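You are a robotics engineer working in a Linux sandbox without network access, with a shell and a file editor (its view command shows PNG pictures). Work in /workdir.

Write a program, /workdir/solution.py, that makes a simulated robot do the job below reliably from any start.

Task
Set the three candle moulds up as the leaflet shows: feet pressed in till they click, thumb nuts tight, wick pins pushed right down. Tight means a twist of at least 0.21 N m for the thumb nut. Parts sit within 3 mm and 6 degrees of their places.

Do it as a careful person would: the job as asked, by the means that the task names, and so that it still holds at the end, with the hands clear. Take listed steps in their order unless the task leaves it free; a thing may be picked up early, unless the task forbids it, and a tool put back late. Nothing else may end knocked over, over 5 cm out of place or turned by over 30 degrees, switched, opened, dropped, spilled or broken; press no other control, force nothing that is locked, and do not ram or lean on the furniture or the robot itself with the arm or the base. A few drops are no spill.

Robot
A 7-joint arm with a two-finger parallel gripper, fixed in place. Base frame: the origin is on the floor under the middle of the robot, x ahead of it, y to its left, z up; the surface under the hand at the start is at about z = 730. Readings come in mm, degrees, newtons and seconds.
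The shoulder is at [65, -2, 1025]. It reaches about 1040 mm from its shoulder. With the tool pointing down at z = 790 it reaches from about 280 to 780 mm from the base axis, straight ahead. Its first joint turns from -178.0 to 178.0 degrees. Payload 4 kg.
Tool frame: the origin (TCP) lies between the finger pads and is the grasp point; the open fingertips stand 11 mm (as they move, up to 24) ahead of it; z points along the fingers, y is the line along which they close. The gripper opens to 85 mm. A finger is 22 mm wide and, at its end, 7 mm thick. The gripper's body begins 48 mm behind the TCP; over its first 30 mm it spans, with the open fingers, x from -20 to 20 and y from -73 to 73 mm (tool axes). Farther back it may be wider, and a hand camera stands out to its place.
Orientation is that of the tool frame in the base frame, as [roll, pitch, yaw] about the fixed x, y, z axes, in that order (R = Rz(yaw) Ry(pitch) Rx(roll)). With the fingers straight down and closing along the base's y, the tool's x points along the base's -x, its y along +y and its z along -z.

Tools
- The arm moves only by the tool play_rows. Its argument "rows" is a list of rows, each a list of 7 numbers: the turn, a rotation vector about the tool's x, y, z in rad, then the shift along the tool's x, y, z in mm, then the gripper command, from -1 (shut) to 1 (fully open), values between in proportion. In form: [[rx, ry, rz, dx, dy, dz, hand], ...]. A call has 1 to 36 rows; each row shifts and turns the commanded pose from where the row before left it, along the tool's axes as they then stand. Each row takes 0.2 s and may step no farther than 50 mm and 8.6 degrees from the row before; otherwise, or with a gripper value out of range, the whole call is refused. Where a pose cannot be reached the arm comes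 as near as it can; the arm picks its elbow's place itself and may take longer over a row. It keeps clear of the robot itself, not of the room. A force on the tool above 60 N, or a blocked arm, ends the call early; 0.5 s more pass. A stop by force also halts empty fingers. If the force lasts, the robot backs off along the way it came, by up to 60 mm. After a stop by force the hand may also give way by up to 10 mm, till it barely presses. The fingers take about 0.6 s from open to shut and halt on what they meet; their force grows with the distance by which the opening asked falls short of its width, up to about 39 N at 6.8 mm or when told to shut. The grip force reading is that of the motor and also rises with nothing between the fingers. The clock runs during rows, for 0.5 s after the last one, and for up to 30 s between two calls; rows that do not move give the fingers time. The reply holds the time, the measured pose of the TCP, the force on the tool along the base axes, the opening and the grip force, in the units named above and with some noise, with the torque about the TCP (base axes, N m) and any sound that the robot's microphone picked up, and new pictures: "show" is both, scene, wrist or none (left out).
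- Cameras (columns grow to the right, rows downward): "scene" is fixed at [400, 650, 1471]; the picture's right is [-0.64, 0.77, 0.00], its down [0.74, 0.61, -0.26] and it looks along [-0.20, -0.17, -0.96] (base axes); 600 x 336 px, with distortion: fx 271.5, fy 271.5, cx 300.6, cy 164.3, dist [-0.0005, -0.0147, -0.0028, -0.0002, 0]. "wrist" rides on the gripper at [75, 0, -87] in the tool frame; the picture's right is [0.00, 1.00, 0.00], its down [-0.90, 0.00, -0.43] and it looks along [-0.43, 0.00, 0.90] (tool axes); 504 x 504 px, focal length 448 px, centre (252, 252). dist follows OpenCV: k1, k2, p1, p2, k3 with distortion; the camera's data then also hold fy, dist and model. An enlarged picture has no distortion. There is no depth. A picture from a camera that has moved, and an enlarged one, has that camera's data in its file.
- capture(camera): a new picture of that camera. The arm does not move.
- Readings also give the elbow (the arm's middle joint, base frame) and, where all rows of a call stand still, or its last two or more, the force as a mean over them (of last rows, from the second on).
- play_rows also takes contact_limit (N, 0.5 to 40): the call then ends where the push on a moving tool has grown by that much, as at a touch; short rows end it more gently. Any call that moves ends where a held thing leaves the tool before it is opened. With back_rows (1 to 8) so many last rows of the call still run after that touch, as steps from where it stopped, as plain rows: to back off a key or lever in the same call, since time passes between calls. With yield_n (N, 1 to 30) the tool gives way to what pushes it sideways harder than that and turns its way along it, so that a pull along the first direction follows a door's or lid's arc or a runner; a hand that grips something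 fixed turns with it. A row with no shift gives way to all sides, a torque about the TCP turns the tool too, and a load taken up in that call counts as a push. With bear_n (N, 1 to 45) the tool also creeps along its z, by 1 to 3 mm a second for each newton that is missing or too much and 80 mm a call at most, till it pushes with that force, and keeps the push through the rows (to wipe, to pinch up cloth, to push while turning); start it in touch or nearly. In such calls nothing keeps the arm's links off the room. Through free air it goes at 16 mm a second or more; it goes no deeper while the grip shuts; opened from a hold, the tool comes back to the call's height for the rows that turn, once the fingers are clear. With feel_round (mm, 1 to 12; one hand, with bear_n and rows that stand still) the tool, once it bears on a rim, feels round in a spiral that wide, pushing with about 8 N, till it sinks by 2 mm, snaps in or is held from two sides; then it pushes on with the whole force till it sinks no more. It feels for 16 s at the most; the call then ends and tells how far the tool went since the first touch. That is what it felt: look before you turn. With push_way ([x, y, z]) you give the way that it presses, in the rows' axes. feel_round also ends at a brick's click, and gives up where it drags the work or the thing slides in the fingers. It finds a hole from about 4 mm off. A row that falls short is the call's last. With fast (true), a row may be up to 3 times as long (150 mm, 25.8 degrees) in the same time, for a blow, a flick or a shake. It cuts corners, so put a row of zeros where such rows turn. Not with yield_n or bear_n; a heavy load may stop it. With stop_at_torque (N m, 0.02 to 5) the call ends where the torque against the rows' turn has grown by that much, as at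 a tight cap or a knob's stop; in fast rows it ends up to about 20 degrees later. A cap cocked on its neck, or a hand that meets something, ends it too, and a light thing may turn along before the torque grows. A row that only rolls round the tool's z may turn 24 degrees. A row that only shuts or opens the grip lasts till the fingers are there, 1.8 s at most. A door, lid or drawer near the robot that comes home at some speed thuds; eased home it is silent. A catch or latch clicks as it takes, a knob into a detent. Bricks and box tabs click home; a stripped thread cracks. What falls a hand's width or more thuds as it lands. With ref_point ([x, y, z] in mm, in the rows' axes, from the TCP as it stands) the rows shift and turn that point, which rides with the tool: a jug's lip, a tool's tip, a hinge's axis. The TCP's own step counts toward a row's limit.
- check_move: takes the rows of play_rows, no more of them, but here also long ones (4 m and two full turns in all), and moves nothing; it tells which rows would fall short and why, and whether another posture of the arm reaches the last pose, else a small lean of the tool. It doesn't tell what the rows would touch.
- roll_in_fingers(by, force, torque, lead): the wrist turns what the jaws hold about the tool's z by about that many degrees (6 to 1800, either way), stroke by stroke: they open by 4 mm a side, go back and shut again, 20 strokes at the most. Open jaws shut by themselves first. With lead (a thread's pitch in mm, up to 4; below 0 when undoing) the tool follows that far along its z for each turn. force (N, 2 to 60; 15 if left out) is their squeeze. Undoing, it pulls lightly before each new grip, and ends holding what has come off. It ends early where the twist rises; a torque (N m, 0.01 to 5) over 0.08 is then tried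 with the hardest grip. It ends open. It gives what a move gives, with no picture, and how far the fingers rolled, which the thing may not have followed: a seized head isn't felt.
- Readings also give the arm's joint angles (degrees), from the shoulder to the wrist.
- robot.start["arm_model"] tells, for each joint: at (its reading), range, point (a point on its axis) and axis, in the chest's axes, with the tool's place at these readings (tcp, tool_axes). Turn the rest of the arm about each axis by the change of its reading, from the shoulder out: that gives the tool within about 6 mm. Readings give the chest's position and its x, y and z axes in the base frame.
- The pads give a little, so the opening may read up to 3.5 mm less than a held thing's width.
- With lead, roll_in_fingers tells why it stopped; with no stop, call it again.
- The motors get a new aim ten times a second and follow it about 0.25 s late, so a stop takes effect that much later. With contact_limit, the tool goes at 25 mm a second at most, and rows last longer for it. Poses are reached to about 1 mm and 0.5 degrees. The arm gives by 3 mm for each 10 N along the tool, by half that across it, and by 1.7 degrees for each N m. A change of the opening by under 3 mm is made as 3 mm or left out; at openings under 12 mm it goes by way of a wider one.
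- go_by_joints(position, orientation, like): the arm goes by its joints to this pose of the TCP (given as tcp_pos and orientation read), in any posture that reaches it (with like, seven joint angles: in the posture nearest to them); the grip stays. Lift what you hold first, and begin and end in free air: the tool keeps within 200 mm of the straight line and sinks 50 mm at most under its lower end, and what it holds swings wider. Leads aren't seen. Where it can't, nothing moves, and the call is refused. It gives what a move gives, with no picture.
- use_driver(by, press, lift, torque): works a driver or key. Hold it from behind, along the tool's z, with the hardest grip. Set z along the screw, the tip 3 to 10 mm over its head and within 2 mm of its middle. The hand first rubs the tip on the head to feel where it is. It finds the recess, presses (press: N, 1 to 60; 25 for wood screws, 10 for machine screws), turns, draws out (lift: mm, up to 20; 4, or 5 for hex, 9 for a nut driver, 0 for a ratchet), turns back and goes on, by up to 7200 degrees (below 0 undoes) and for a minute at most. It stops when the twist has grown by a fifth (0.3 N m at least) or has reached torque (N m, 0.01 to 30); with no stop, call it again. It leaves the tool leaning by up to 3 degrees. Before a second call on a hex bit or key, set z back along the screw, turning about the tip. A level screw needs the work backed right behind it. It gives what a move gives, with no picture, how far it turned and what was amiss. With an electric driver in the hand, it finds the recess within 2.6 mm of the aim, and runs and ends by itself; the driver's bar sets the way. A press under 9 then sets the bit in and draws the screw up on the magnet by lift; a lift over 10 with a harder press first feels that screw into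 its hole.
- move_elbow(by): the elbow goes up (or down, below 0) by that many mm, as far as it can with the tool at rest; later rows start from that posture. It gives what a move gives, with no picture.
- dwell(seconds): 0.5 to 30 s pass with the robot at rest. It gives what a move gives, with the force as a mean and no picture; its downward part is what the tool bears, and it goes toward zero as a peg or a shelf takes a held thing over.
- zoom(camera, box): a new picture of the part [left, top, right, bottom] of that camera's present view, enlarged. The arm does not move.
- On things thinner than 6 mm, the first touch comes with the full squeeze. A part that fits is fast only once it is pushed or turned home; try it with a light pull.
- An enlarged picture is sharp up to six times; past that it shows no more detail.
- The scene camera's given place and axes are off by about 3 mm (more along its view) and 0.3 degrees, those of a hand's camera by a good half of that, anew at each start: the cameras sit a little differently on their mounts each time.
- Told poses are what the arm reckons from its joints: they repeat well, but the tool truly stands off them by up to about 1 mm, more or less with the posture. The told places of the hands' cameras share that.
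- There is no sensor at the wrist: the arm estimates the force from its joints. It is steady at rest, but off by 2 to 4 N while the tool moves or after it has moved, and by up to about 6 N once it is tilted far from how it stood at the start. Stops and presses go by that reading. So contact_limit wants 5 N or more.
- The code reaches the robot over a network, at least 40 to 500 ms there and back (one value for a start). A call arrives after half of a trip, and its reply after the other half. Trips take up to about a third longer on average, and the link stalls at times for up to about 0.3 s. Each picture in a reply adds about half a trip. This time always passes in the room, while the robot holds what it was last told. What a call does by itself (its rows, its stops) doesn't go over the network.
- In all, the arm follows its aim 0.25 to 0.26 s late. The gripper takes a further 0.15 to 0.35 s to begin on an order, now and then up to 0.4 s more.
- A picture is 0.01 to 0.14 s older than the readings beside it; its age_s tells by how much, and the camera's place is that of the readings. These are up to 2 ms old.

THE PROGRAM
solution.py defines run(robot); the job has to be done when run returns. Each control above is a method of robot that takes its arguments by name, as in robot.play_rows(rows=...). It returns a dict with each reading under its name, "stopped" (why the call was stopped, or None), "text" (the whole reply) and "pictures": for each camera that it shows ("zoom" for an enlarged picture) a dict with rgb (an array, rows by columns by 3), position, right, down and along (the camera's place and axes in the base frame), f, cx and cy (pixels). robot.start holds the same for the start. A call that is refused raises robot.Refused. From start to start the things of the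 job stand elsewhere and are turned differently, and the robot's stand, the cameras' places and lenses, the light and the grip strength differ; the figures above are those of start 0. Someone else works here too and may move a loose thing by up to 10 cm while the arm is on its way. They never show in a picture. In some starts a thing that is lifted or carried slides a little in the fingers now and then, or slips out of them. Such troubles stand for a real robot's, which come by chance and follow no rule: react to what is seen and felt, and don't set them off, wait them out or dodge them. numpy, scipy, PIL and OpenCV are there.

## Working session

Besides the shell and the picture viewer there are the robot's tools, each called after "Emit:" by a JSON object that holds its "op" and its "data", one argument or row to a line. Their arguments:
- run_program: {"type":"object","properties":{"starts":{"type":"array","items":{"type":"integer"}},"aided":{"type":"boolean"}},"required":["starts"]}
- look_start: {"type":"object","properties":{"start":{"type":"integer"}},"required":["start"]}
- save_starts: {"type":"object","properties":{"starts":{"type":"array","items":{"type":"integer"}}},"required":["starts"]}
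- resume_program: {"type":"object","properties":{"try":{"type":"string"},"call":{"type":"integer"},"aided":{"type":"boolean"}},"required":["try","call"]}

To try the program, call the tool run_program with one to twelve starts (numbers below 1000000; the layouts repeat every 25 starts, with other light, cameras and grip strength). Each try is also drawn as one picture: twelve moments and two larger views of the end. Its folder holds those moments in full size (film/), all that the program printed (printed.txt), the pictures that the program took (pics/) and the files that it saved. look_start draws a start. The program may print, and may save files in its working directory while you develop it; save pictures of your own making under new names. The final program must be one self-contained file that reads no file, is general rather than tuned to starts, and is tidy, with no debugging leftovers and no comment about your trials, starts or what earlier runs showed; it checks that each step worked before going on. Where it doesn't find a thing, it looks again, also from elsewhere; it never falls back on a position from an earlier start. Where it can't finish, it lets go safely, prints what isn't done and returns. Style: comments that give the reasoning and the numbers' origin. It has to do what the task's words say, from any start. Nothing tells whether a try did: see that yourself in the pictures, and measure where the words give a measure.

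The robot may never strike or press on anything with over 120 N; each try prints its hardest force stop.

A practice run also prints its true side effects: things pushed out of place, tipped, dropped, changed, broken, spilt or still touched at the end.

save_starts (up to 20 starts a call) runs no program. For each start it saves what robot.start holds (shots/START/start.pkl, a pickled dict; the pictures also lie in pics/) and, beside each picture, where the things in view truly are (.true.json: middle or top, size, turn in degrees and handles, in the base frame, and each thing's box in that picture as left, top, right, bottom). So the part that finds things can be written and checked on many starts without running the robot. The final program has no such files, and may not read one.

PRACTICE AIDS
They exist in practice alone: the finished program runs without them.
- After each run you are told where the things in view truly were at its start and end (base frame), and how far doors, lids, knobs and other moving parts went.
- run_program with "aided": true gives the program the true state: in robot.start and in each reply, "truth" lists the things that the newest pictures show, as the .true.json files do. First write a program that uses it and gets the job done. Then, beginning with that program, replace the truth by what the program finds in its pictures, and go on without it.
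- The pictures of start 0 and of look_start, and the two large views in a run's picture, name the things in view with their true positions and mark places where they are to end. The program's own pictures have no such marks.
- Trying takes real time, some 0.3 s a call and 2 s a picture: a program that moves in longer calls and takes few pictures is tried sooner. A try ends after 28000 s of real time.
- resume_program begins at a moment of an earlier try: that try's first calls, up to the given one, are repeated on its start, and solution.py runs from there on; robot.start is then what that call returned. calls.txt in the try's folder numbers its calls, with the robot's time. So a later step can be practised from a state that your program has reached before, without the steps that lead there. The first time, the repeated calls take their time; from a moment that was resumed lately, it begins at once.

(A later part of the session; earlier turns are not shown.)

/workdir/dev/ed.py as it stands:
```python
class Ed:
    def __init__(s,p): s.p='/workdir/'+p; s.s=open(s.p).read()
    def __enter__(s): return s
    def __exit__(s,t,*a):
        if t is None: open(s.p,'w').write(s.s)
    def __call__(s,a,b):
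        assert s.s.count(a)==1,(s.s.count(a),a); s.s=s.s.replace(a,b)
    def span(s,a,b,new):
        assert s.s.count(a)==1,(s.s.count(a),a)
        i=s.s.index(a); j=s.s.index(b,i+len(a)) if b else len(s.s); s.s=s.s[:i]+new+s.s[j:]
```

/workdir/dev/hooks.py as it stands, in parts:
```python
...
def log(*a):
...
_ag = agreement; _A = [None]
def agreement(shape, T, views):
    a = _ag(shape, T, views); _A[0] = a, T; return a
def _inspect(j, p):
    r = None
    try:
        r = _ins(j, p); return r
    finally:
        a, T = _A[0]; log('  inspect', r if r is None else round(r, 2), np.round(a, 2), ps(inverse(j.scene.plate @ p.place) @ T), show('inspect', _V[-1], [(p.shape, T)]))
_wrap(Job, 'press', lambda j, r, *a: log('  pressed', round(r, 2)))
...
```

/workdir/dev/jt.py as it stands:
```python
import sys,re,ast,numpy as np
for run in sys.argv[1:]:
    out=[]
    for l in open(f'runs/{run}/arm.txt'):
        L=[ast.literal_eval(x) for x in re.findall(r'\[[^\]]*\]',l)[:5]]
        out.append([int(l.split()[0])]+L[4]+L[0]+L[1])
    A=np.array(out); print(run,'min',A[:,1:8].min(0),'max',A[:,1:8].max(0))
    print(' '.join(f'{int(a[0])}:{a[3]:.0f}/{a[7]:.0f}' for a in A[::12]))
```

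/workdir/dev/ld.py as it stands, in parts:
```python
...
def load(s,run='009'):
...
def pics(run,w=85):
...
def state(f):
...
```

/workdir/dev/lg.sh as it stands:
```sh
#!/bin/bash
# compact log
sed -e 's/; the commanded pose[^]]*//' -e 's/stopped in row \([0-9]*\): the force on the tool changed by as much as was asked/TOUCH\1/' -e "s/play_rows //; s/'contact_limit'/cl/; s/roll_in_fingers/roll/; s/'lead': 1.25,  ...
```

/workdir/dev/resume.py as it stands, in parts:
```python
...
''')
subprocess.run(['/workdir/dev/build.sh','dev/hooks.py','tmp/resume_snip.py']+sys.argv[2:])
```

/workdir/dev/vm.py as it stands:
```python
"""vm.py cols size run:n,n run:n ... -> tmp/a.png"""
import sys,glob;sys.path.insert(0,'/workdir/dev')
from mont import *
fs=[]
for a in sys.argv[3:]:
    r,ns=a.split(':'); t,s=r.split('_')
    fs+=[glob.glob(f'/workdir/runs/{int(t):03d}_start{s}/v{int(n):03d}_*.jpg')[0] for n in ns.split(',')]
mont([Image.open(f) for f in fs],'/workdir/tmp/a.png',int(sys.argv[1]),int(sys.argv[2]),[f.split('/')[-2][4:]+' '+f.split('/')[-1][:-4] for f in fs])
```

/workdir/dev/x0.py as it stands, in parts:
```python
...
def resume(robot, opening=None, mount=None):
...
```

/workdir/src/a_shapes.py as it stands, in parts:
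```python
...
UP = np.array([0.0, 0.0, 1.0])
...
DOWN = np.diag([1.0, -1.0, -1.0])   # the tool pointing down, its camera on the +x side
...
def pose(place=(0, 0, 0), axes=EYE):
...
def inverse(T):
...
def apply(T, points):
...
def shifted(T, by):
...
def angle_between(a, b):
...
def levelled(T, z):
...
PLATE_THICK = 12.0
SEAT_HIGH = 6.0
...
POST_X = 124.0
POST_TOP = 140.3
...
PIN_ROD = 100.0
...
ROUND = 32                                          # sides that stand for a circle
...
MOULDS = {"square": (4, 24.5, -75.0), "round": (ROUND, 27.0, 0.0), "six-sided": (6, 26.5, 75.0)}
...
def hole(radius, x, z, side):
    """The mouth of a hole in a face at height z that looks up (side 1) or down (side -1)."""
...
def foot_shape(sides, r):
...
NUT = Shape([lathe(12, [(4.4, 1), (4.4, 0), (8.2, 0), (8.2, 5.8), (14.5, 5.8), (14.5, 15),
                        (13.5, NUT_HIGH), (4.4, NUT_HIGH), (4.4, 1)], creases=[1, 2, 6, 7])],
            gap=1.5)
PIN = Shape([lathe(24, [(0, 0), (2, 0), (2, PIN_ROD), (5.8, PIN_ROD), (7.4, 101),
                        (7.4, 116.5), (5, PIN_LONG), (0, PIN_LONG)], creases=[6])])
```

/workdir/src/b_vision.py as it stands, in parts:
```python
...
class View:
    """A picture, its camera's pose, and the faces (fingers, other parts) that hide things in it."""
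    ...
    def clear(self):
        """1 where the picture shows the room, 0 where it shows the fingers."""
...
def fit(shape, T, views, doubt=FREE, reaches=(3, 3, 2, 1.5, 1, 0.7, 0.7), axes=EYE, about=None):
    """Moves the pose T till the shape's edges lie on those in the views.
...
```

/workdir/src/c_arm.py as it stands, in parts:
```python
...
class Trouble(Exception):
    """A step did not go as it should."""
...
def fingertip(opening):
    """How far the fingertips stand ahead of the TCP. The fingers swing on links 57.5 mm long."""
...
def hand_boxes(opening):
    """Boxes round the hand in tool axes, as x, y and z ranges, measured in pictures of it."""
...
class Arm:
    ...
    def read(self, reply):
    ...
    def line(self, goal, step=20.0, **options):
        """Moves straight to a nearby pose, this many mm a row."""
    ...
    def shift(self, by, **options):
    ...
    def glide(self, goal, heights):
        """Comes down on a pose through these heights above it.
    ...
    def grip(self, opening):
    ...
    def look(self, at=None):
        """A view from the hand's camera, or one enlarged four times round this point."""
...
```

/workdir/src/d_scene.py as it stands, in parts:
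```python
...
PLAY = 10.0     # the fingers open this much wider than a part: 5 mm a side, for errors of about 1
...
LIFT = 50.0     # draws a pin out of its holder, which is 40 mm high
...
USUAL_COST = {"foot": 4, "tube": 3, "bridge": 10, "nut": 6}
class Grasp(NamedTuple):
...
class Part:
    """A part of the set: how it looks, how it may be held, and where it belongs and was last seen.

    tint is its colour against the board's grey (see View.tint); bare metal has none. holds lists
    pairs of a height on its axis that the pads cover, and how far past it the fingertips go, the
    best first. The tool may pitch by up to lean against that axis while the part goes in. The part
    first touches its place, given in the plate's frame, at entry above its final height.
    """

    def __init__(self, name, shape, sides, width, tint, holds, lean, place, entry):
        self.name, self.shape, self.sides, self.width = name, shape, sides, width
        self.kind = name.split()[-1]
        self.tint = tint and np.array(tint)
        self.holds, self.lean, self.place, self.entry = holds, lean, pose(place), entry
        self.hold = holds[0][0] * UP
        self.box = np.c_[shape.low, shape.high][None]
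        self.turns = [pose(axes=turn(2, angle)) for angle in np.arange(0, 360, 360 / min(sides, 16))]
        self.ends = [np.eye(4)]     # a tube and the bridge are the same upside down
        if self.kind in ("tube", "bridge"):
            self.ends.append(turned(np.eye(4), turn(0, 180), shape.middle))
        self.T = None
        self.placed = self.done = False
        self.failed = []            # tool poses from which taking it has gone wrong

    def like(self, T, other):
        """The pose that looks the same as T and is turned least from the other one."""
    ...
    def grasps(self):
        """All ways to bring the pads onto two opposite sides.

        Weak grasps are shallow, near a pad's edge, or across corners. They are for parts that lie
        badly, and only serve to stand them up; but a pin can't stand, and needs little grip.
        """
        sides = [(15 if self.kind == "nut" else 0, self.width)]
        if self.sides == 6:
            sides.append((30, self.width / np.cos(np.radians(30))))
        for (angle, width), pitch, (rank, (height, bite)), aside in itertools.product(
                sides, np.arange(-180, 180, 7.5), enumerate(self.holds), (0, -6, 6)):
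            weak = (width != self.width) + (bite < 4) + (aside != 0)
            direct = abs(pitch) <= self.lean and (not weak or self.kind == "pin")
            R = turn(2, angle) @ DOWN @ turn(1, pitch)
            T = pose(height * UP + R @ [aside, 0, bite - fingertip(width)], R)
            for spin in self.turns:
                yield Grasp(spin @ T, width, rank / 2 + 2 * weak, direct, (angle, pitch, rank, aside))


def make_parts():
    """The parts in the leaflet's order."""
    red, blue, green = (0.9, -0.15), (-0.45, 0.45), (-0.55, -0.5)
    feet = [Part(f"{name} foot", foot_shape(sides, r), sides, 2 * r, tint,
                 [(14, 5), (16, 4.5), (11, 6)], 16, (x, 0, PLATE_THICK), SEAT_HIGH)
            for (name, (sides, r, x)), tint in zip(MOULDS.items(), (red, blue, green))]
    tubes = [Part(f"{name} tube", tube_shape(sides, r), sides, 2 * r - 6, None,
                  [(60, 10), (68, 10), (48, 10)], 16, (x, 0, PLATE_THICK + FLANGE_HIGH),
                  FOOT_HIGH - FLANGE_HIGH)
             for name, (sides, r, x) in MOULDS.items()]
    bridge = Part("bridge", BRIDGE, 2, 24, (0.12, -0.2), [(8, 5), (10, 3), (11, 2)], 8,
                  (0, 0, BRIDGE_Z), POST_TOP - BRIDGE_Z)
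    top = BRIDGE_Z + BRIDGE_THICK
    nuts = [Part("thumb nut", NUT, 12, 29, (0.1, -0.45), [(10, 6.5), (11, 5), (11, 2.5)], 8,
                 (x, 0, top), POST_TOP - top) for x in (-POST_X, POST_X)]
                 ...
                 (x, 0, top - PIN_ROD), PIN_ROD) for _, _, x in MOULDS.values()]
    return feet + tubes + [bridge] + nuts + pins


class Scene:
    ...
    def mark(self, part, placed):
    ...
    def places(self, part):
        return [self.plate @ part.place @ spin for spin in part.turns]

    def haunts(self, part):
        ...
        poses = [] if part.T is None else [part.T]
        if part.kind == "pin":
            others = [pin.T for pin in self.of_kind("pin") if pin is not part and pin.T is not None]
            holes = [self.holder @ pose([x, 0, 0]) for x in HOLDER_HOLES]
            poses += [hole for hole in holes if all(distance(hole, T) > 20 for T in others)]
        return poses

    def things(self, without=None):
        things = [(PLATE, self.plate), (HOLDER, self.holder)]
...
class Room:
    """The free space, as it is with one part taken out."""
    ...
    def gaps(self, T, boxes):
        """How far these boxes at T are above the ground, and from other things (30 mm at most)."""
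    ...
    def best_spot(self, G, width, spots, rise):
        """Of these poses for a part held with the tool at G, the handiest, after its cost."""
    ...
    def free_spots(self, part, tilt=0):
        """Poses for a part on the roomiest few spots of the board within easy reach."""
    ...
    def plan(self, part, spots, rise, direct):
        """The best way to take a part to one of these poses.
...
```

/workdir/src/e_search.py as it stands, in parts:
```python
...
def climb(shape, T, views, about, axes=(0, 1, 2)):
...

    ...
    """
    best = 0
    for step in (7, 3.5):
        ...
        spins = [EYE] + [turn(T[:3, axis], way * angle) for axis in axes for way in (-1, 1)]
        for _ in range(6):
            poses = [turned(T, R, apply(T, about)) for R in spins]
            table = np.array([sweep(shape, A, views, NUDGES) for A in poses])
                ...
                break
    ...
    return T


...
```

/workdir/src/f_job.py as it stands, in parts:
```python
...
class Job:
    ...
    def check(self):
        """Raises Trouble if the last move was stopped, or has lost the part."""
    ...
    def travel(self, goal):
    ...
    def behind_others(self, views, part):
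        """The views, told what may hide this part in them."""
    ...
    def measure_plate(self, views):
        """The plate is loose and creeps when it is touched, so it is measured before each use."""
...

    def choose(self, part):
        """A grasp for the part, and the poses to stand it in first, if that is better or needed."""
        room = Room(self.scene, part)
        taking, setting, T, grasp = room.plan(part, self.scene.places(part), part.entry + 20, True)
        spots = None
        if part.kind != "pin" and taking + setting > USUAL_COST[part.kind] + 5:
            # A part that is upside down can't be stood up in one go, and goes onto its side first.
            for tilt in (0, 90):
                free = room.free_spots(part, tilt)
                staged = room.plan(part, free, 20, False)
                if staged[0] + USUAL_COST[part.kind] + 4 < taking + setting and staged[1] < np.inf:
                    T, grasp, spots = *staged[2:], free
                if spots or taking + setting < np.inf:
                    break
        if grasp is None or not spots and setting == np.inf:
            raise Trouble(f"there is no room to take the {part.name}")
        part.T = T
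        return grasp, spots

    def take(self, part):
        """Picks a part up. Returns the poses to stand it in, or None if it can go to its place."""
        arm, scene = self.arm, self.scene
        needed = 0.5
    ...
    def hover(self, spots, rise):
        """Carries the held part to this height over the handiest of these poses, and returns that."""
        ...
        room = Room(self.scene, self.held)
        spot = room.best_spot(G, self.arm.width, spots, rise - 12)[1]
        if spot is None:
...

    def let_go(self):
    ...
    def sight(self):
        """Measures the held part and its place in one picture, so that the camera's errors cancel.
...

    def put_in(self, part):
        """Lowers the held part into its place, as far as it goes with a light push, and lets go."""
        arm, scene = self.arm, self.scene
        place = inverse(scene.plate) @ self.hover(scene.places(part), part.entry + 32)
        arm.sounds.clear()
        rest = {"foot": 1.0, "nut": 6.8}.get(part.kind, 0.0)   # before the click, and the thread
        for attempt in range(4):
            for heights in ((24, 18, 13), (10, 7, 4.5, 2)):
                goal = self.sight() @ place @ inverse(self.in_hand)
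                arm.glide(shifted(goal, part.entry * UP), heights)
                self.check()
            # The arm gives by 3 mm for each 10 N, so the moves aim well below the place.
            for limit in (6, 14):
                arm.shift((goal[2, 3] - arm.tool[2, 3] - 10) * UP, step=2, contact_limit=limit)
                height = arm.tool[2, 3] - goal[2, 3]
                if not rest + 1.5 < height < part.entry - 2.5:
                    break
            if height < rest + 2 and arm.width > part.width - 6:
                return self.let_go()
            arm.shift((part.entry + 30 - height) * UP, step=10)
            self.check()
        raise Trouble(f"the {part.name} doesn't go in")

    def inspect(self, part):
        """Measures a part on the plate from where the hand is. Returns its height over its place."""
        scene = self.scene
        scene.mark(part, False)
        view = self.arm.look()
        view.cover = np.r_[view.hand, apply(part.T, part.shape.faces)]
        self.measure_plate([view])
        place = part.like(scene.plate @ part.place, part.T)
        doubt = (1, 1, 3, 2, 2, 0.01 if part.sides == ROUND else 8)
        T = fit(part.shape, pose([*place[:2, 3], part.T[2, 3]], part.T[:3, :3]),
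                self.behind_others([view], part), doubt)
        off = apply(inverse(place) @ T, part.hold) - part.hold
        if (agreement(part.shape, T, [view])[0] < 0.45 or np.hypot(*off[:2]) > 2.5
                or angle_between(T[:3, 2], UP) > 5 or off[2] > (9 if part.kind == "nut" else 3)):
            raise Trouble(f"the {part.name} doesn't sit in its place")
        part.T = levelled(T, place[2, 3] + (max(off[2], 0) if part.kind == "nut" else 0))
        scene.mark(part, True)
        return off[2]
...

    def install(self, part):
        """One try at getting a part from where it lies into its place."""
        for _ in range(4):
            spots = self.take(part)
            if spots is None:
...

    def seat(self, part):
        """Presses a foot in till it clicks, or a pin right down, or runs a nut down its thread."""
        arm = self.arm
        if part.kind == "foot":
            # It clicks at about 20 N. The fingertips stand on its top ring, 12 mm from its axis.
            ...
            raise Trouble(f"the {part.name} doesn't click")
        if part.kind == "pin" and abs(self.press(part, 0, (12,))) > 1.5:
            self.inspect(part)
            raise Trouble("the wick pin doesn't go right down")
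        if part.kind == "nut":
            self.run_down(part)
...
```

```bash
cd /workdir; dev/lg.sh 026_start14 | sed -n '17,30p'; echo; dev/lg.sh 026_start1 | sed -n '/^ *6[0-9] /,/^ *8[0-9] /p' | head -12; echo; dev/lg.sh 026_start2 | sed -n '/== wick pin/,$p' | head -52 | cut -c1-130; python dev/vm.py 4 400 26_14:1,2,3
```

```text
 29 53 == square foot [419.1 594.6 739. ] y0.1 t0.0 real 78s
 29 53 grasp (0.0, 0.0, 1.0, 0.0) direct lean 0
 32 78 gate square foot 0.9 moved [ 0.1 0. -0. ] tilt 0.0 v1
 38 86 took 48.8
 39 89 * {} [433.5, 517.1, 926.9] F [1.3, -0.2, 0.4] w 38.0 [stopped in row 11: the held thing left the tool]
 39 89 !! TROUBLE Trouble(the square foot slipped out) check:1194 < travel:1202 < hover:1421 < put_in:1463 < install:1534 < finish:1656 < attend_to:1644
 45 98 find square foot 2 [(0.79, [503, 549, 754], 175)] 1s [v2, v3]
 45 98 !! TROUBLE Trouble(there is no room to take the square foot) choose:1371 < take:1380 < install:1528 < finish:1656 < attend_to:1644
 50 109 find square foot 2 [(0.57, [504, 550, 753], 175), (0.56, [504, 550, 752], 175), (0.34, [506, 550, 753], 0), (0.31, [506, 550, 753], 0)] 1s [v4, v5]
 50 109 !! TROUBLE Trouble(there is no room to take the square foot) choose:1371 < take:1380 < install:1528 < finish:1656 < attend_to:1644
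 55 119 find square foot 2 [(0.7, [504, 549, 752], 175)] 1s [v6, v7]
 55 119 !! TROUBLE Trouble(there is no room to take the square foot) choose:1371 < take:1380 < install:1528 < finish:1656 < attend_to:1644
 60 129 find square foot 2 [(0.7, [504, 549, 753], 173)] 0s [v8, v9]
 60 129 !! TROUBLE Trouble(there is no room to take the square foot) choose:1371 < take:1380 < install:1528 < finish:1656 < attend_to:1644

 60 138 * {cl: 15} [502.5, 445.5, 804.2] F [-2.3, -1.0, -0.7] w 24.1 [TOUCH9]
 61 141 * {cl: 25} [501.2, 444.7, 803.0] F [-1.9, -1.3, 0.2] w 24.4 [heard: snap, TOUCH11]
 63 143 pressed -0.06
 64 143 inspect 0.57 [ 0.93 266. ] [-0.4 0.1 0.6] y-179.9 t0.2 v5
 64 143 == round foot [390.9 648. 739. ] y1.2 t0.0 real 146s
 64 143 grasp (0.0, 7.5, 0.0, 0.0) direct lean 7
 67 149 gate round foot 0.9 moved [-0.1 0.3 -0. ] tilt 0.0 v6
 73 157 took 53.2
 73 157 !! TROUBLE Trouble(there is no room to set the round foot down) hover:1420 < put_in:1463 < install:1534 < finish:1656 < attend_to:1644
 75 162 held [ 0.94 298. ] slid [-2.5 -0.1 1.1] 0.5 [v7]
 77 164 * {cl: 5} [351.1, 149.8, 769.4] F [-2.1, -1.0, -0.8] w 52.0 [TOUCH5]
 79 167 grasp (0.0, 0.0, 0.0, 0.0) direct lean 0

 454 1067 == wick pin [554.7 370.9 739. ] y-89.8 t0.7 real 820s
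 454 1067 grasp (0.0, 0.0, 1.0, 0.0) direct lean 1
 457 1076 gate wick pin 0.75 moved [-0.1 -0.3 -0. ] tilt 1.2 v64
 463 1083 took 14.9
 466 1086 held [ 0.84 231. ] slid [-0.1 0. 0. ] 1.0 [v65, v66]
 471 1089 held [ 0.83 235. ] slid [-0.1 -0. 0.1] 0.1 [v67, v68]
 475 1093 glide miss [-0.45 -0.17 1.3 ] 0.1
 477 1103 * {cl: 6} [452.2, 445.0, 906.2] F [0.9, -2.1, -0.5] w 14.9 [TOUCH11]
 478 1106 * {cl: 14} [452.4, 444.5, 900.4] F [-0.6, -4.2, 0.1] w 14.9 [TOUCH9]
 481 1109 held [ 0.84 216. ] slid [-0. -0. 1.6] 2.1 [v69, v70]
 486 1112 held [ 0.83 222. ] slid [-0. 0. 0.1] 0.1 [v71, v72]
 490 1116 glide miss [ 0.13 -0.08 1.48] 0.27
 491 1117 * {cl: 6} [451.7, 443.8, 994.1] F [2.4, 0.4, 0.1] w 14.9 [TOUCH5]
 494 1119 held [ 0.88 218. ] slid [-0. 0. 0.] 0.6 [v73, v74]
 499 1122 held [ 0.84 217. ] slid [-0. -0. -0.] 0.1 [v75, v76]
 503 1125 glide miss [-0.24 0.46 1.12] 0.21
 505 1135 * {cl: 6} [451.2, 444.0, 911.7] F [3.7, -1.2, -1.0] w 14.9 [TOUCH8]
 506 1138 * {cl: 14} [451.0, 443.9, 900.2] F [1.2, -4.4, 1.1] w 14.9 [TOUCH12]
 509 1141 held [ 0.83 202. ] slid [-0.1 0.1 -0.2] 2.0 [v77, v78]
 514 1144 held [ 0.84 209. ] slid [-0. -0. -0.] 0.1 [v79, v80]
 518 1148 glide miss [-0.82 0.39 2.01] 0.31
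 519 1150 * {cl: 6} [451.9, 443.0, 993.4] F [-1.1, -1.1, 1.1] w 14.9 [TOUCH5]
 520 1151 !! TROUBLE Trouble(the wick pin doesnt go in) put_in:1481 < install:1534 < finish:1656 < attend_to:1644
 523 1156 held [ 0.82 201. ] slid [-0.1 -0.2 0.1] 0.7 [v81, v82]
 528 1159 held [ 0.75 200. ] slid [-0.1 -0.1 0.1] 0.1 [v83, v84]
 532 1163 glide miss [-0.31 -0.34 0.93] 0.14
 534 1175 * {cl: 6} [450.7, 446.0, 894.3] F [-2.0, 0.0, 0.4] w 14.9 [TOUCH19]
 537 1178 inspect 0.03 [ 0.83 71. ] [-1. -0.6 0. ] y-112.6 t0.9 v85
 543 1190 * {cl: 12} [450.2, 445.6, 906.9] F [0.8, -1.0, 2.3] w 0.0 [TOUCH9]
 545 1193 pressed 0.33
 545 1193 == wick pin [555. 429.5 739. ] y-103.3 t0.9 real 919s
 545 1193 grasp (0.0, 0.0, 1.0, 0.0) direct lean 1
 548 1206 gate wick pin 0.75 moved [-0.1 -1. -0. ] tilt 1.2 v86
 554 1213 took 14.9
 557 1220 held [ 0.88 232. ] slid [ 0.1 -0. 1.5] 0.6 [v87, v88]
 562 1223 held [ 0.87 231. ] slid [-0. -0. 0.] 0.1 [v89, v90]
 566 1226 glide miss [-0.24 -0.02 2.39] 0.27
 568 1238 * {cl: 6} [451.2, 369.5, 895.7] F [1.5, -2.6, -0.7] w 14.9 [TOUCH17]
 571 1241 inspect -0.68 [ 0.87 52. ] [-0.2 -0.6 -0.7] y157.7 t0.5 v91
 577 1250 * {cl: 12} [449.9, 369.2, 906.6] F [0.3, -0.4, 1.8] w 0.0 [TOUCH8]
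 579 1252 pressed -0.73
 579 1252 == wick pin [555. 307.8 739. ] y-90.0 t1.0 real 960s
 579 1252 grasp (0.0, 0.0, 1.0, 0.0) direct lean 1
 582 1266 gate wick pin 0.79 moved [ 0.3 0.6 -0. ] tilt 1.1 v92
 588 1274 took 14.9
 591 1276 held [ 0.85 217. ] slid [-0. -0.1 0.3] 1.6 [v93, v94]
 596 1280 held [ 0.84 231. ] slid [-0. 0. 0.1] 0.1 [v95, v96]
 600 1283 glide miss [-0.1 0.07 2.47] 0.25
 602 1295 * {cl: 6} [449.7, 295.9, 900.0] F [0.6, 0.6, 1.3] w 14.9 [TOUCH15]
 603 1297 * {cl: 14} [450.0, 296.0, 893.8] F [1.9, -1.3, 0.8] w 14.9 [TOUCH8]
 606 1300 inspect 0.19 [ 0.86 65. ] [-0.4 0. 0.2] y22.3 t0.3 v97
 612 1313 * {cl: 12} [450.0, 294.9, 906.8] F [0.8, 0.6, 0.4] w 0.0 [TOUCH8]
```

View /workdir/tmp/a.png

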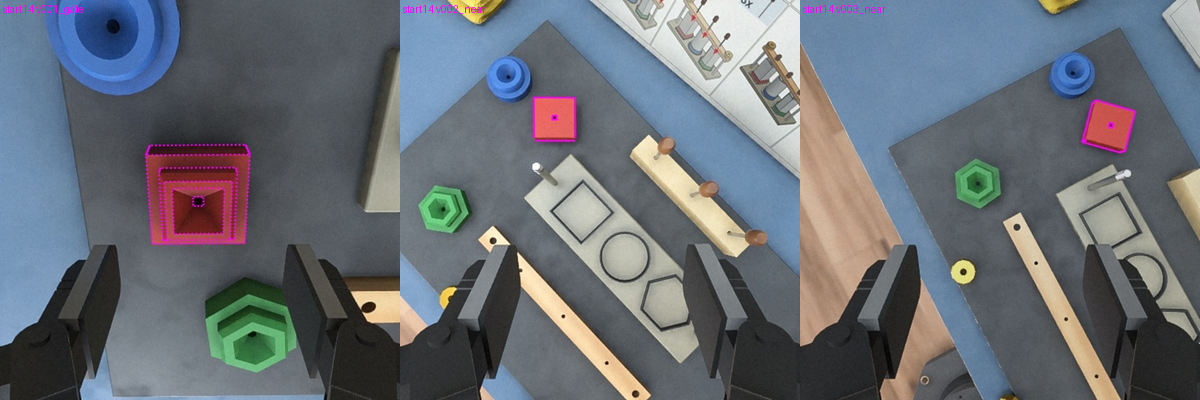

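```bash
cd /workdir; cat > dev/sl.py <<'E'
import sys,re,glob
for d in sorted(sum([glob.glob(f'runs/{a}_start*') for a in sys.argv[1:]],[])):
    out=[];name='';n=0
    for l in open(d+'/log.txt'):
        if '==' in l: name=re.search(r'== ([a-z -]+)',l)[1].strip()
        if 'grasp' in l: g=re.search(r'\((.*?)\)',l)[1].replace('.0','').replace(' ','')
        if ' took' in l: n+=1
        m=re.search(r'slid \[(.*?)\] ([\d.]+)',l)
        if m:
            v=list(map(float,m[1].split()))
            if max(map(abs,v))>1.4 or float(m[2])>3: out.append(f'#{n} {name}({g}) {v} {m[2]}')
        if 'left the tool' in l: out.append(f'#{n} {name}({g}) DROP')
    print(d[5:],n,'; '.join(out))
E
python dev/sl.py 024 025 026
```

```text
024_start10 4 #2 square foot(0,-15,1,0) DROP; #2 square foot(0,-15,1,0) DROP
024_start19 4 #4 square foot(0,-15,1,0) [0.8, 0.0, 3.1] 3.6
025_start10 11 #1 square foot(0,15,0,0) [-0.6, -0.3, 5.0] 2.6; #4 six-sided foot(0,-15,1,0) [1.1, -0.2, 4.0] 4.8; #7 six-sided tube(0,0,0,0) [-0.3, -0.2, 5.8] 2.1; #7 six-sided tube(0,0,0,0) [0.0, -0.1, 4.6] 1.4
025_start19 15 #5 square tube(0,7.5,0,0) [-0.9, 0.1, 1.8] 0.8; #5 square tube(0,7.5,0,0) [0.5, -0.3, 2.9] 1.7; #12 wick pin(0,0,2,0) [-0.1, 0.2, -2.7] 1.0; #12 wick pin(0,0,2,0) [1.1, -0.0, -1.5] 0.3; #13 wick pin(0,0,2,0) [0.9, 0.1, -2.7] 0.1; #13 wick pin(0,0,2,0) [1.2, -0.0, -1.5] 0.3; #14 wick pin(0,0,2,0) [0.5, 0.2, -3.2] 0.6; #14 wick pin(0,0,2,0) [1.6, -0.1, -2.2] 0.5; #15 wick pin(0,0,2,0) [0.8, 0.1, -3.1] 0.3; #15 wick pin(0,0,2,0) [1.5, -0.0, -2.1] 0.3
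026_start1 14 #2 round foot(0,7.5,0,0) [-2.5, -0.1, 1.1] 0.5; #5 square tube(0,0,0,0) [-0.3, -0.1, 3.6] 0.5; #9 bridge(0,0,0,0) [0.1, -0.1, 3.0] 1.3
026_start14 1 #1 square foot(0,0,1,0) DROP
026_start18 14 #1 square foot(0,30,0,0) [-2.0, 0.2, 4.9] 4.1; #5 square tube(0,0,0,0) [-0.4, 0.2, 3.1] 0.5; #8 bridge(0,0,1,0) [-0.3, 0.2, 2.0] 0.4; #12 wick pin(0,7.5,1,0) [-0.3, 0.2, 2.8] 1.5
026_start2 14 #11 thumb nut(15,0,1,0) [-0.3, 0.0, 2.8] 0.8; #12 wick pin(0,0,1,0) [-0.0, -0.0, 1.6] 2.1; #13 wick pin(0,0,1,0) [0.1, -0.0, 1.5] 0.6
026_start20 14 #3 six-sided foot(0,-15,1,0) [1.1, 0.3, 2.8] 2.9
026_start22 13 
```

```bash
cd /workdir; for s in 1 18 20 22; do echo "## $s"; dev/lg.sh 026_start$s | sed -n '/== wick pin/,$p' | grep -E 'glide|cl: (6|14)|==|pressed' | sed -e 's/.*glide miss/ g/; s/.*== wick pin.*/\n/; s/.*{cl: \([0-9]*\)} \[[0-9.-]*, [0-9.-]*, \([0-9.]*\)\].*/ T\1@\2/; s/.*pressed/ P/' | tr -d '\n' | sed 's/P \([-0-9.]*\)/P\1\n/g'; done; dev/lg.sh 026_start18 250| sed -n '/^ *3[89][0-9] /,/== wick/p' | grep -E 'roll|inspect' | sed 's/the twist at the wrist rose to the torque asked for/TW/; s/fingers rolled/fr/' | cut -c1-190
```

```text
## 1
 g [ 0.23 -0.22 2.01] 0.21 T6@993.3 g [-0.13 -0.47 2.64] 0.09 T6@900.1 P-0.64
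 g [-0.31 1.02 1.76] 0.19 T6@893.1 P-1.11
 g [0.04 0.23 2.12] 0.57 T6@993.3 g [ 0.54 -0.2 1.87] 0.44 T6@893.4 P-1.03
## 18
 g [-0.27 0.08 2.26] 0.49 T6@895.8 P-0.76
 g [-0.12 0.14 2.46] 0.21 T6@992.7 g [ 0.02 -0.03 1.55] 0.09 T6@992.8 g [ 0. -0.44 2.07] 0.21 T6@901.3 T14@899.4 g [-0.05 0.39 2.29] 0.27 T6@993.5 T14@992.7 g [-0.15 0.25 2.14] 0.29 T6@992.7 T14@899.9 g [0.07 0.01 1.68] 0.18 T6@900.8 T14@898.5 g [ 0.11 -0.22 2.19] 0.24 T6@893.3 P-0.26
 g [-0.36 -0. 1.73] 0.25 T6@895.6 P-0.09
## 20
 g [ 0.03 -0.39 1.85] 0.14 T6@892.9 P-0.71
 g [ 0.04 -0.05 2.21] 0.29 T6@893.8 P-0.76
 g [-0.17 0.71 1.43] 0.25 T6@893.3 P-0.61
## 22
 g [-0.05 -0.26 2.39] 0.34 T6@898.9 T14@892.8 P-0.22
 g [0.27 0.05 1.86] 0.31 T6@993.1 g [-0.07 -0.22 2.51] 0.42 T6@900.4 T14@893.1 P-0.19
 g [0.54 0.32 2.69] 0.47 T6@893.4 P-0.49
 382 935 inspect -0.62 [ 0.86 156. ] [ 0.2 -0.3 -0.6] y27.7 t0.1 v55
 387 955 * roll {by: 450, torque: 0.05} [500.9, 295.3, 893.2] F [-0.4, 0.3, -1.2] w 44.6 [fr: 71.0, strokes: 3, stopped: TW]
 392 963 inspect -0.73 [ 0.89 156. ] [-0.1 -0.3 -0.7] y38.0 t0.5 v56
 397 975 * roll {by: -70} [500.7, 294.6, 893.1] F [-0.9, -1.4, -0.3] w 44.6 [fr: -70.0, strokes: 2]
 401 981 inspect 0.95 [ 0.88 156. ] [-0.1 -0.1 1. ] y138.0 t0.2 v57
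 406 1019 * roll {by: 450, torque: 0.05} [501.0, 543.6, 891.4] F [-0.1, 0.7, -0.9] w 44.6 [fr: 276.0, strokes: 4, stopped: TW]
 410 1025 inspect -0.48 [ 0.87 156. ] [ 0. -0.3 -0.5] y44.7 t0.4 v58
 415 1045 * roll {by: 450, torque: 0.2} [500.7, 295.2, 891.7] F [-1.8, 0.4, 0.7] w 29.2 [heard: pop, fr: 107.0, strokes: 3, stopped: it has come off its thread and is still held]
 420 1052 inspect -0.73 [ 0.87 156. ] [ 0.1 -0.3 -0.7] y46.5 t0.3 v59
 425 1069 * roll {by: 450, torque: 0.2} [499.9, 295.2, 892.3] F [-1.9, 0.6, -0.6] w 43.9 [fr: 1.0, strokes: 2, stopped: TW]
 429 1075 inspect 0.21 [ 0.87 156. ] [-0.3 -0.1 0.2] y145.1 t0.3 v60
 434 1095 * roll {by: 450, torque: 0.35} [500.6, 543.2, 891.3] F [-1.3, -1.0, 0.0] w 45.4 [fr: 47.0, strokes: 2, stopped: TW]
 438 1102 inspect -0.63 [ 0.88 156. ] [ 0. -0.1 -0.6] y45.9 t0.4 v61
 443 1118 * roll {by: 450, torque: 0.35} [500.2, 295.2, 893.1] F [-1.6, 0.6, -1.1] w 43.9 [fr: 1.0, strokes: 2, stopped: TW]
 447 1125 inspect -0.32 [ 0.76 156. ] [ 0. -0.2 -0.3] y135.0 t0.3 v62
 452 1142 * roll {by: 450, torque: 0.35} [500.7, 543.6, 892.8] F [-1.3, -1.0, -1.5] w 43.9 [fr: 1.0, strokes: 2, stopped: TW]
 457 1148 inspect 0.4 [ 0.82 156. ] [-0.4 0. 0.4] y124.8 t0.1 v63
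```

```bash
cd /workdir; cat > tmp/p7.py <<'E'
import re,ast,glob,numpy as np
for d in sorted(glob.glob('runs/026_start*')):
    A={}
    for l in open(d+'/arm.txt'):
        L=[ast.literal_eval(x) for x in re.findall(r'\[[^\]]*\]',l)[:2]]; A[int(l.split()[0])]=np.array(L[0]+L[1])
    pin=False; lines=open(d+'/log.txt').read().split('\n')
    for i,l in enumerate(lines):
        if '== wick' in l: pin=True
        if pin and 'glide miss' in l:
            n=int(l.split()[0]); g=np.array(list(map(float,re.search(r'\[(.*?)\]',l)[1].split())))
            if A[n+1][2]>985:
                dr=A[n+1]-A[n]; dr[3:]=(dr[3:]+180)%360-180
                print(d[-7:],n,'miss',g,'drift',dr.round(1),'yaw',A[n][5], 'z err',round(g[2]+dr[2],1))
E
python tmp/p7.py
```

```text
_start1 476 miss [ 0.23 -0.22  2.01] drift [-0.1  0.5 -2.7  0.   0.   0. ] yaw 67.5 z err -0.7
_start1 558 miss [0.04 0.23 2.12] drift [-0.2 -0.3 -3.3  0.   0.   0. ] yaw 112.9 z err -1.2
start18 512 miss [-0.12  0.14  2.46] drift [ 0.2  0.1 -4.4  0.1  0.   0. ] yaw 89.8 z err -1.9
start18 525 miss [ 0.02 -0.03  1.55] drift [ 0.3  0.3 -3.5  0.   0.   0. ] yaw 89.8 z err -2.0
start18 553 miss [-0.05  0.39  2.29] drift [ 0.  -0.2 -4.8  0.   0.   0. ] yaw 89.9 z err -2.5
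start18 568 miss [-0.15  0.25  2.14] drift [ 0.3 -0.1 -5.4  0.   0.  -0.1] yaw 45.1 z err -3.3
_start2 490 miss [ 0.13 -0.08  1.48] drift [ 0.   0.4 -2.6  0.   0.   0. ] yaw 67.3 z err -1.1
_start2 518 miss [-0.82  0.39  2.01] drift [ 1.1 -0.3 -3.9  0.   0.   0. ] yaw 67.1 z err -1.9
start22 487 miss [0.27 0.05 1.86] drift [-0.4  0.4 -2.5  0.   0.1  0. ] yaw -90.0 z err -0.6
```

```bash
cd /workdir
python - <<'E'
import sys; sys.path.insert(0,'/workdir/dev')
from ed import Ed
with Ed('src/d_scene.py') as r:
    r.span('''    tint is its colour''','''        self.kind =''','''    tint is its colour against the board's grey (see View.tint); bare metal has none. holds lists
    pairs of a height on its axis that the pads cover, and how far past it the fingertips go. The
    deepest comes first and is much preferred, as a carried part may slide by some millimetres.
    The tool may pitch by up to lean against that axis while the part goes in. The part first
    touches its place, given in the plate's frame, at entry above its final height, and is let go
    at rest above it.
    """

    def __init__(self, name, shape, sides, width, tint, holds, lean, place, entry, rest=0.0):
        self.name, self.shape, self.sides, self.width = name, shape, sides, width
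''')
    r('''        self.holds, self.lean, self.place, self.entry = holds, lean, pose(place), entry
''','''        self.holds, self.lean = holds, lean
        self.place, self.entry, self.rest = pose(place), entry, rest
''')
    r('''                yield Grasp(spin @ T, width, rank / 2 + 2 * weak, direct, (angle, pitch, rank, aside))''',
      '''                yield Grasp(spin @ T, width, shallow + 2 * weak, direct, (angle, pitch, rank, aside))''')
    r('''            direct = abs(pitch)''','''            shallow = rank * (0.5 if self.kind == "tube" else 4)    # a tube has length to spare
            direct = abs(pitch)''')
    r.span('''    feet = [Part(''','''    tubes = [''','''    # Fingers that hold a foot deep can't follow it into its seat: it drops the last few mm.
    feet = [Part(f"{name} foot", foot_shape(sides, r), sides, 2 * r, tint,
                 [(11, 7), (12, 6), (14, 5), (16, 4.5)], 16, (x, 0, PLATE_THICK), SEAT_HIGH, 5.0)
            for (name, (sides, r, x)), tint in zip(MOULDS.items(), (red, blue, green))]
''')
    r.span('''    nuts = [Part(''','''    return feet +''','''    # A nut slides down its post till the thread takes it.
    nuts = [Part("thumb nut", NUT, 12, 29, (0.1, -0.45), [(10, 6.5), (11, 5), (11, 2.5)], 8,
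                 (x, 0, top), POST_TOP - top, 6.8) for x in (-POST_X, POST_X)]
    pins = [Part("wick pin", PIN, ROUND, 14.8, (0.2, -0.2), [(111, 7), (113, 6), (113, 3)], 45,
                 (x, 0, top - PIN_ROD), PIN_ROD, 4.0) for _, _, x in MOULDS.values()]
''')
    r('''        return [self.plate @ part.place @ spin for spin in part.turns]''','''        """The poses in which a part may be let go."""
        return [shifted(self.plate @ part.place @ spin, part.rest * UP) for spin in part.turns]''')
with Ed('src/f_job.py') as r:
    r.span('''    def choose(self, part):''','''    def take(self''','''    def choose(self, part):
        """A grasp for the part, and the poses to set it down in first, if that is better or needed."""
        room = Room(self.scene, part)
        rise = part.entry - part.rest + 20
        taking, setting, T, grasp = room.plan(part, self.scene.places(part), rise, True)
        cost, spots = taking + setting, None
        if part.kind != "pin" and cost > USUAL_COST[part.kind] + 5:
            # The hand can turn a part by about 110 degrees in one go. So one that is upside down
            # goes onto its side first, and where there is no room for that, it is moved as it is.
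            for tilt in (0, 90, 180):
                free = room.free_spots(part, tilt)
                staged = room.plan(part, free, 20, False)
                if staged[0] + USUAL_COST[part.kind] + 4 < cost and staged[1] < np.inf:
                    cost, T, grasp, spots = 0, *staged[2:], free
                if cost < np.inf:
                    break
        if cost == np.inf:
            raise Trouble(f"there is no room to take the {part.name}")
        part.T = T
        return grasp, spots

''')
    r('''        spot = room.best_spot(G, self.arm.width, spots, rise - 12)[1]''','''        spot = room.best_spot(G, max(self.arm.width, self.held.width), spots, rise - 12)[1]''')
    r.span('''    def put_in(self, part):''','''    def install(self''','''    def put_in(self, part):
        """Lowers the held part into its place, as far as it goes with a light push, and lets go."""
        arm, scene = self.arm, self.scene
        spot = self.hover(scene.places(part), part.entry - part.rest + 32)
        place = inverse(scene.plate) @ shifted(spot, -part.rest * UP)
        arm.sounds.clear()
        # A pin that is held may jam at its foot's hole; let go there, it finds its own way in.
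        enough = 25 if part.kind == "pin" else part.rest + 2
        for _ in range(4):
            for heights in ((24, 18, 13), (10, 7, 4.5, 2)):
                goal = self.sight() @ place @ inverse(self.in_hand)
                arm.glide(shifted(goal, part.entry * UP), heights)
                self.check()
            # The arm gives by 3 mm for each 10 N, so the moves aim well below the place.
            aim = self.lowest(goal) if part.kind == "foot" else -10
            for limit in (6, 14):
                arm.shift((goal[2, 3] + aim - arm.tool[2, 3]) * UP, step=2, contact_limit=limit)
                height = arm.tool[2, 3] - goal[2, 3]
                if not enough < height < part.entry - 1:
                    break
            if height <= enough and arm.width > part.width - 6:
                return self.let_go()
            arm.shift((part.entry + 30 - height) * UP, step=10)
            self.check()
        raise Trouble(f"the {part.name} doesn't go in")

    def lowest(self, goal):
        """How far above goal the hand has to stop, to keep 3 mm from a seat's rim and the posts."""
        room, boxes = Room(self.scene, self.held), hand_boxes(self.arm.width)
        return next((height for height in np.arange(0, self.held.rest, 0.5)
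                     if min(room.gaps(shifted(goal, height * UP), boxes)) >= 3), self.held.rest)

    def inspect(self, part):
        """Measures a part on the plate from where the hand is. Returns its height over its place."""
        scene = self.scene
        scene.mark(part, False)
        view = self.arm.look()
        view.cover = np.r_[view.hand, apply(part.T, part.shape.faces)]
        self.measure_plate([view])
        place = part.like(scene.plate @ part.place, part.T)
        doubt = (1, 1, 3, 2, 2, 0.01 if part.sides == ROUND else 8)
        self.behind_others([view], part)
        # It may have stayed where it was let go, or have dropped from there.
        heights = np.arange(max(part.T[2, 3], place[2, 3]), place[2, 3] - 1.5, -2.5)
        fits = [fit(part.shape, pose([*place[:2, 3], z], part.T[:3, :3]), [view], doubt)
                for z in heights]
        share, T = max(((agreement(part.shape, T, [view])[0], T) for T in fits), key=first)
        off = apply(inverse(place) @ T, part.hold) - part.hold
        if (share < 0.45 or np.hypot(*off[:2]) > 2.5 or angle_between(T[:3, 2], UP) > 7
                or off[2] > (27 if part.kind == "pin" else part.rest + 2.5)):
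            raise Trouble(f"the {part.name} doesn't sit in its place")
        part.T = levelled(T, place[2, 3] + (max(off[2], 0) if part.rest else 0))
        scene.mark(part, True)
        return off[2]

    def press(self, part, opening, forces):
        """Presses on a part's top with the fingertips, harder each time, till it clicks.

        Returns how far above its place the part was felt to stand.
        """
        arm, scene = self.arm, self.scene
        above = part.T[2, 3] - (scene.plate @ part.place)[2, 3]
        arm.grip(opening)
        G = pose((part.shape.high[2] + fingertip(opening)) * UP, DOWN)
        spots = [shifted(part.T @ spin, -above * UP) for spin in part.turns]
        spot = Room(scene, part).best_spot(G, max(opening - PLAY, 0), spots, above + 10)[1]
        if spot is None:
            raise Trouble(f"there is no room to press the {part.name}")
        goal = spot @ G
        self.travel(shifted(goal, (above + 22) * UP))
        arm.glide(goal, above + np.array([14, 9, 5]))
        for force in forces:
            arm.shift((goal[2, 3] - 5 - force - arm.tool[2, 3]) * UP, step=2, contact_limit=force)
            if "snap" in arm.sounds:
                break
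        height = arm.tool[2, 3] - goal[2, 3]
        part.T = shifted(part.T, (max(height, 0) - above) * UP)
        arm.line(shifted(goal, 50 * UP))
        arm.grip(part.width + PLAY)
        return height

''')
    r('''        for _ in range(4):
            spots = self.take(part)''','''        for _ in range(6):
            spots = self.take(part)''')
    r('''        if part.kind == "pin" and abs(self.press(part, 0, (12,))) > 1.5:
            self.inspect(part)
            raise Trouble("the wick pin doesn't go right down")
''','''        if part.kind == "pin":
            # The pads give by about 1 mm. A pin that isn't felt at all is not in its hole.
            if not any(-2.5 < self.press(part, 0, (force,)) < 1 for force in (12, 25)):
                scene.mark(part, False)
                raise Trouble("the wick pin doesn't go right down")
            scene.mark(part, True)
''')
    r('''        """Presses a foot in till it clicks, or a pin right down, or runs a nut down its thread."""
        arm = self.arm
''','''        """Presses a foot in till it clicks, or a pin right down, or runs a nut down its thread."""
        arm, scene = self.arm, self.scene
''')
with Ed('dev/hooks.py') as r:
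    r("a = _ag(shape, T, views); _A[0] = a, T; return a","a = _ag(shape, T, views)\n    if _A[0] is None or shape is not _A[0][2] or a[0] > _A[0][0][0]: _A[0] = a, T, shape\n    return a")
    r("a, T = _A[0]; log","a, T, _ = _A[0]; log")
E
cat > tmp/p8.py <<'E'
exec(open('dev/ld.py').read())
class J: pass
for f in sys.argv[1:]:
  sc,st=state(f'runs/{f}/state_00*_foot.pkl' if 0 else sorted(glob.glob(f'runs/{f}/state_*'))[0]); j=J(); j.scene=sc; print('##',f)
  for p in sc.parts:
    t0=time.time(); out=''
    for k in range(4):
        room=Room(sc,p)
        try: g,spots=Job.choose(j,p)
        except Trouble as e: out+=str(e); break
        sp=spots or sc.places(p); c,spot=room.best_spot(g.T,g.width,sp,20 if spots else p.entry-p.rest+20)
        out+=f" {tuple(int(x) for x in g.style[1:])} {room.cost(p.T@g.T,g.width,LIFT):.1f}+{c:.1f}{' S' if spots else ''}"
        p.T=spot
        if not spots: p.T=shifted(spot,-p.rest*UP); sc.mark(p,True); break
    print(f'{p.name[:12]:12s}',out,f'{time.time()-t0:.0f}s')
E
python tmp/p8.py 026_start1 026_start14 026_start18 > tmp/o1.txt & python tmp/p8.py 026_start2 026_start20 026_start22 > tmp/o2.txt; wait; paste <(cut -c1-75 tmp/o1.txt | awk '{printf "%-75s\n",$0}') <(cut -c13-90 tmp/o2.txt)
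```

```text
## 026_start1                                                              	2
square foot   (-15, 1, 0) 2.8+2.9 0s                                       	  (0, 0, 0) 2.5+5.0 0s
round foot    (7, 0, 0) 0.9+0.9 0s                                         	  (7, 0, 0) 5.3+0.9 0s
six-sided fo  (-15, 1, 0) 1.6+1.8 1s                                       	  (-15, 1, 0) 1.4+1.8 0s
square tube   (0, 0, 0) 0.8+1.0 0s                                         	  (45, 0, 0) 4.3+4.1 S (0, 0, 0) 0.8+1.0 5s
round tube    (0, 0, 0) 0.8+0.8 0s                                         	  (0, 0, 0) 0.8+0.8 0s
six-sided tu  (45, 0, 0) 4.1+4.1 S (0, 0, 0) 0.8+1.0 7s                    	  (0, 0, 0) 0.8+1.0 0s
bridge        (0, 0, 0) 2.1+8.1 0s                                         	  (0, 0, 0) 2.2+8.3 0s
thumb nut     (0, 0, 0) 0.8+2.4 0s                                         	  (0, 0, 0) 0.8+2.4 0s
thumb nut     (0, 0, 0) 0.8+2.4 0s                                         	  (-15, 1, 6) 2.1+1.2 S (0, 0, 0) 0.8+2.4 3s
wick pin      (0, 0, 0) 0.8+3.1 2s                                         	  (0, 0, 0) 0.8+3.1 2s
wick pin      (7, 0, 0) 0.9+3.8 2s                                         	  (0, 0, 0) 0.8+3.1 2s
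wick pin      (0, 0, 0) 0.8+3.1 2s                                         	  (0, 0, 0) 0.8+3.1 2s
## 026_start14                                                             	20
square foot   (0, 0, 0) 0.8+5.0 0s                                         	  (0, 0, 0) 1.9+5.5 0s
round foot    (15, 1, 0) 1.2+1.2 0s                                        	  (0, 0, 0) 0.8+0.9 0s
six-sided fo  (-15, 1, 0) 1.2+1.8 0s                                       	  (0, 0, 0) 0.8+5.9 0s
square tube   (0, 0, 0) 0.8+1.0 0s                                         	  (0, 0, 0) 0.8+1.0 0s
round tube    (0, 0, 0) 0.8+0.8 0s                                         	  (-45, 0, 0) 4.2+4.1 S (0, 0, 0) 0.8+0.8 4s
six-sided tu  (-7, 0, 0) 0.9+0.9 0s                                        	  (-45, 1, -6) 8.1+4.1 S (0, 0, 0) 0.8+1.0 1s
bridge        (0, 0, 0) 2.1+8.1 0s                                         	  (0, 0, 0) 2.1+8.1 0s
thumb nut     (0, 0, 0) 0.8+2.4 0s                                         	  (0, 0, 0) 0.8+2.4 0s
thumb nut     (-52, 0, -6) 1.2+5.2 S (0, 0, 0) 0.8+2.4 3s                  	  (0, 0, 0) 0.8+2.4 0s
wick pin      (0, 0, 0) 0.8+3.1 2s                                         	  (0, 0, 0) 0.8+3.1 2s
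wick pin      (0, 0, 0) 0.8+3.1 2s                                         	  (7, 0, 0) 0.9+3.8 2s
wick pin      (0, 0, 0) 0.8+3.1 2s                                         	  (0, 0, 0) 0.8+3.1 2s
## 026_start18                                                             	22
square foot   (30, 0, 6) 1.5+2.3 S (0, 0, 0) 0.8+5.0 1s                    	  (0, 0, 0) 0.8+5.0 0s
round foot    (0, 0, 0) 0.8+0.9 0s                                         	  (7, 0, 0) 1.0+0.9 0s
six-sided fo  (-15, 1, 0) 1.7+1.8 1s                                       	  (-15, 1, 0) 0.9+1.8 1s
square tube   (0, 0, 0) 0.8+1.0 0s                                         	  (0, 0, 0) 0.8+1.0 0s
round tube    (0, 0, 0) 0.8+0.8 0s                                         	  (7, 0, 0) 1.0+0.9 0s
six-sided tu  (-7, 0, 0) 1.0+0.9 0s                                        	  (-7, 0, 0) 0.9+0.9 0s
bridge        (0, 1, 0) 3.9+0.8 S (0, 0, 0) 0.8+8.3 1s                     	  (0, 0, 0) 3.8+8.3 0s
thumb nut     (7, 0, 0) 1.2+2.9 0s                                         	  (0, 0, 0) 0.8+2.4 0s
thumb nut     (0, 0, 0) 0.8+2.4 0s                                         	  (-22, 1, 0) 1.3+1.6 S (0, 0, 0) 0.8+2.4 2s
wick pin      (7, 0, 0) 0.9+3.8 2s                                         	  (0, 0, 0) 0.8+3.1 2s
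wick pin      (0, 0, 0) 0.8+3.1 2s                                         	  (0, 0, 0) 0.8+3.1 2s
wick pin      (7, 0, 0) 1.4+3.8 3s                                         	  (0, 0, 0) 0.8+3.1 2s
```

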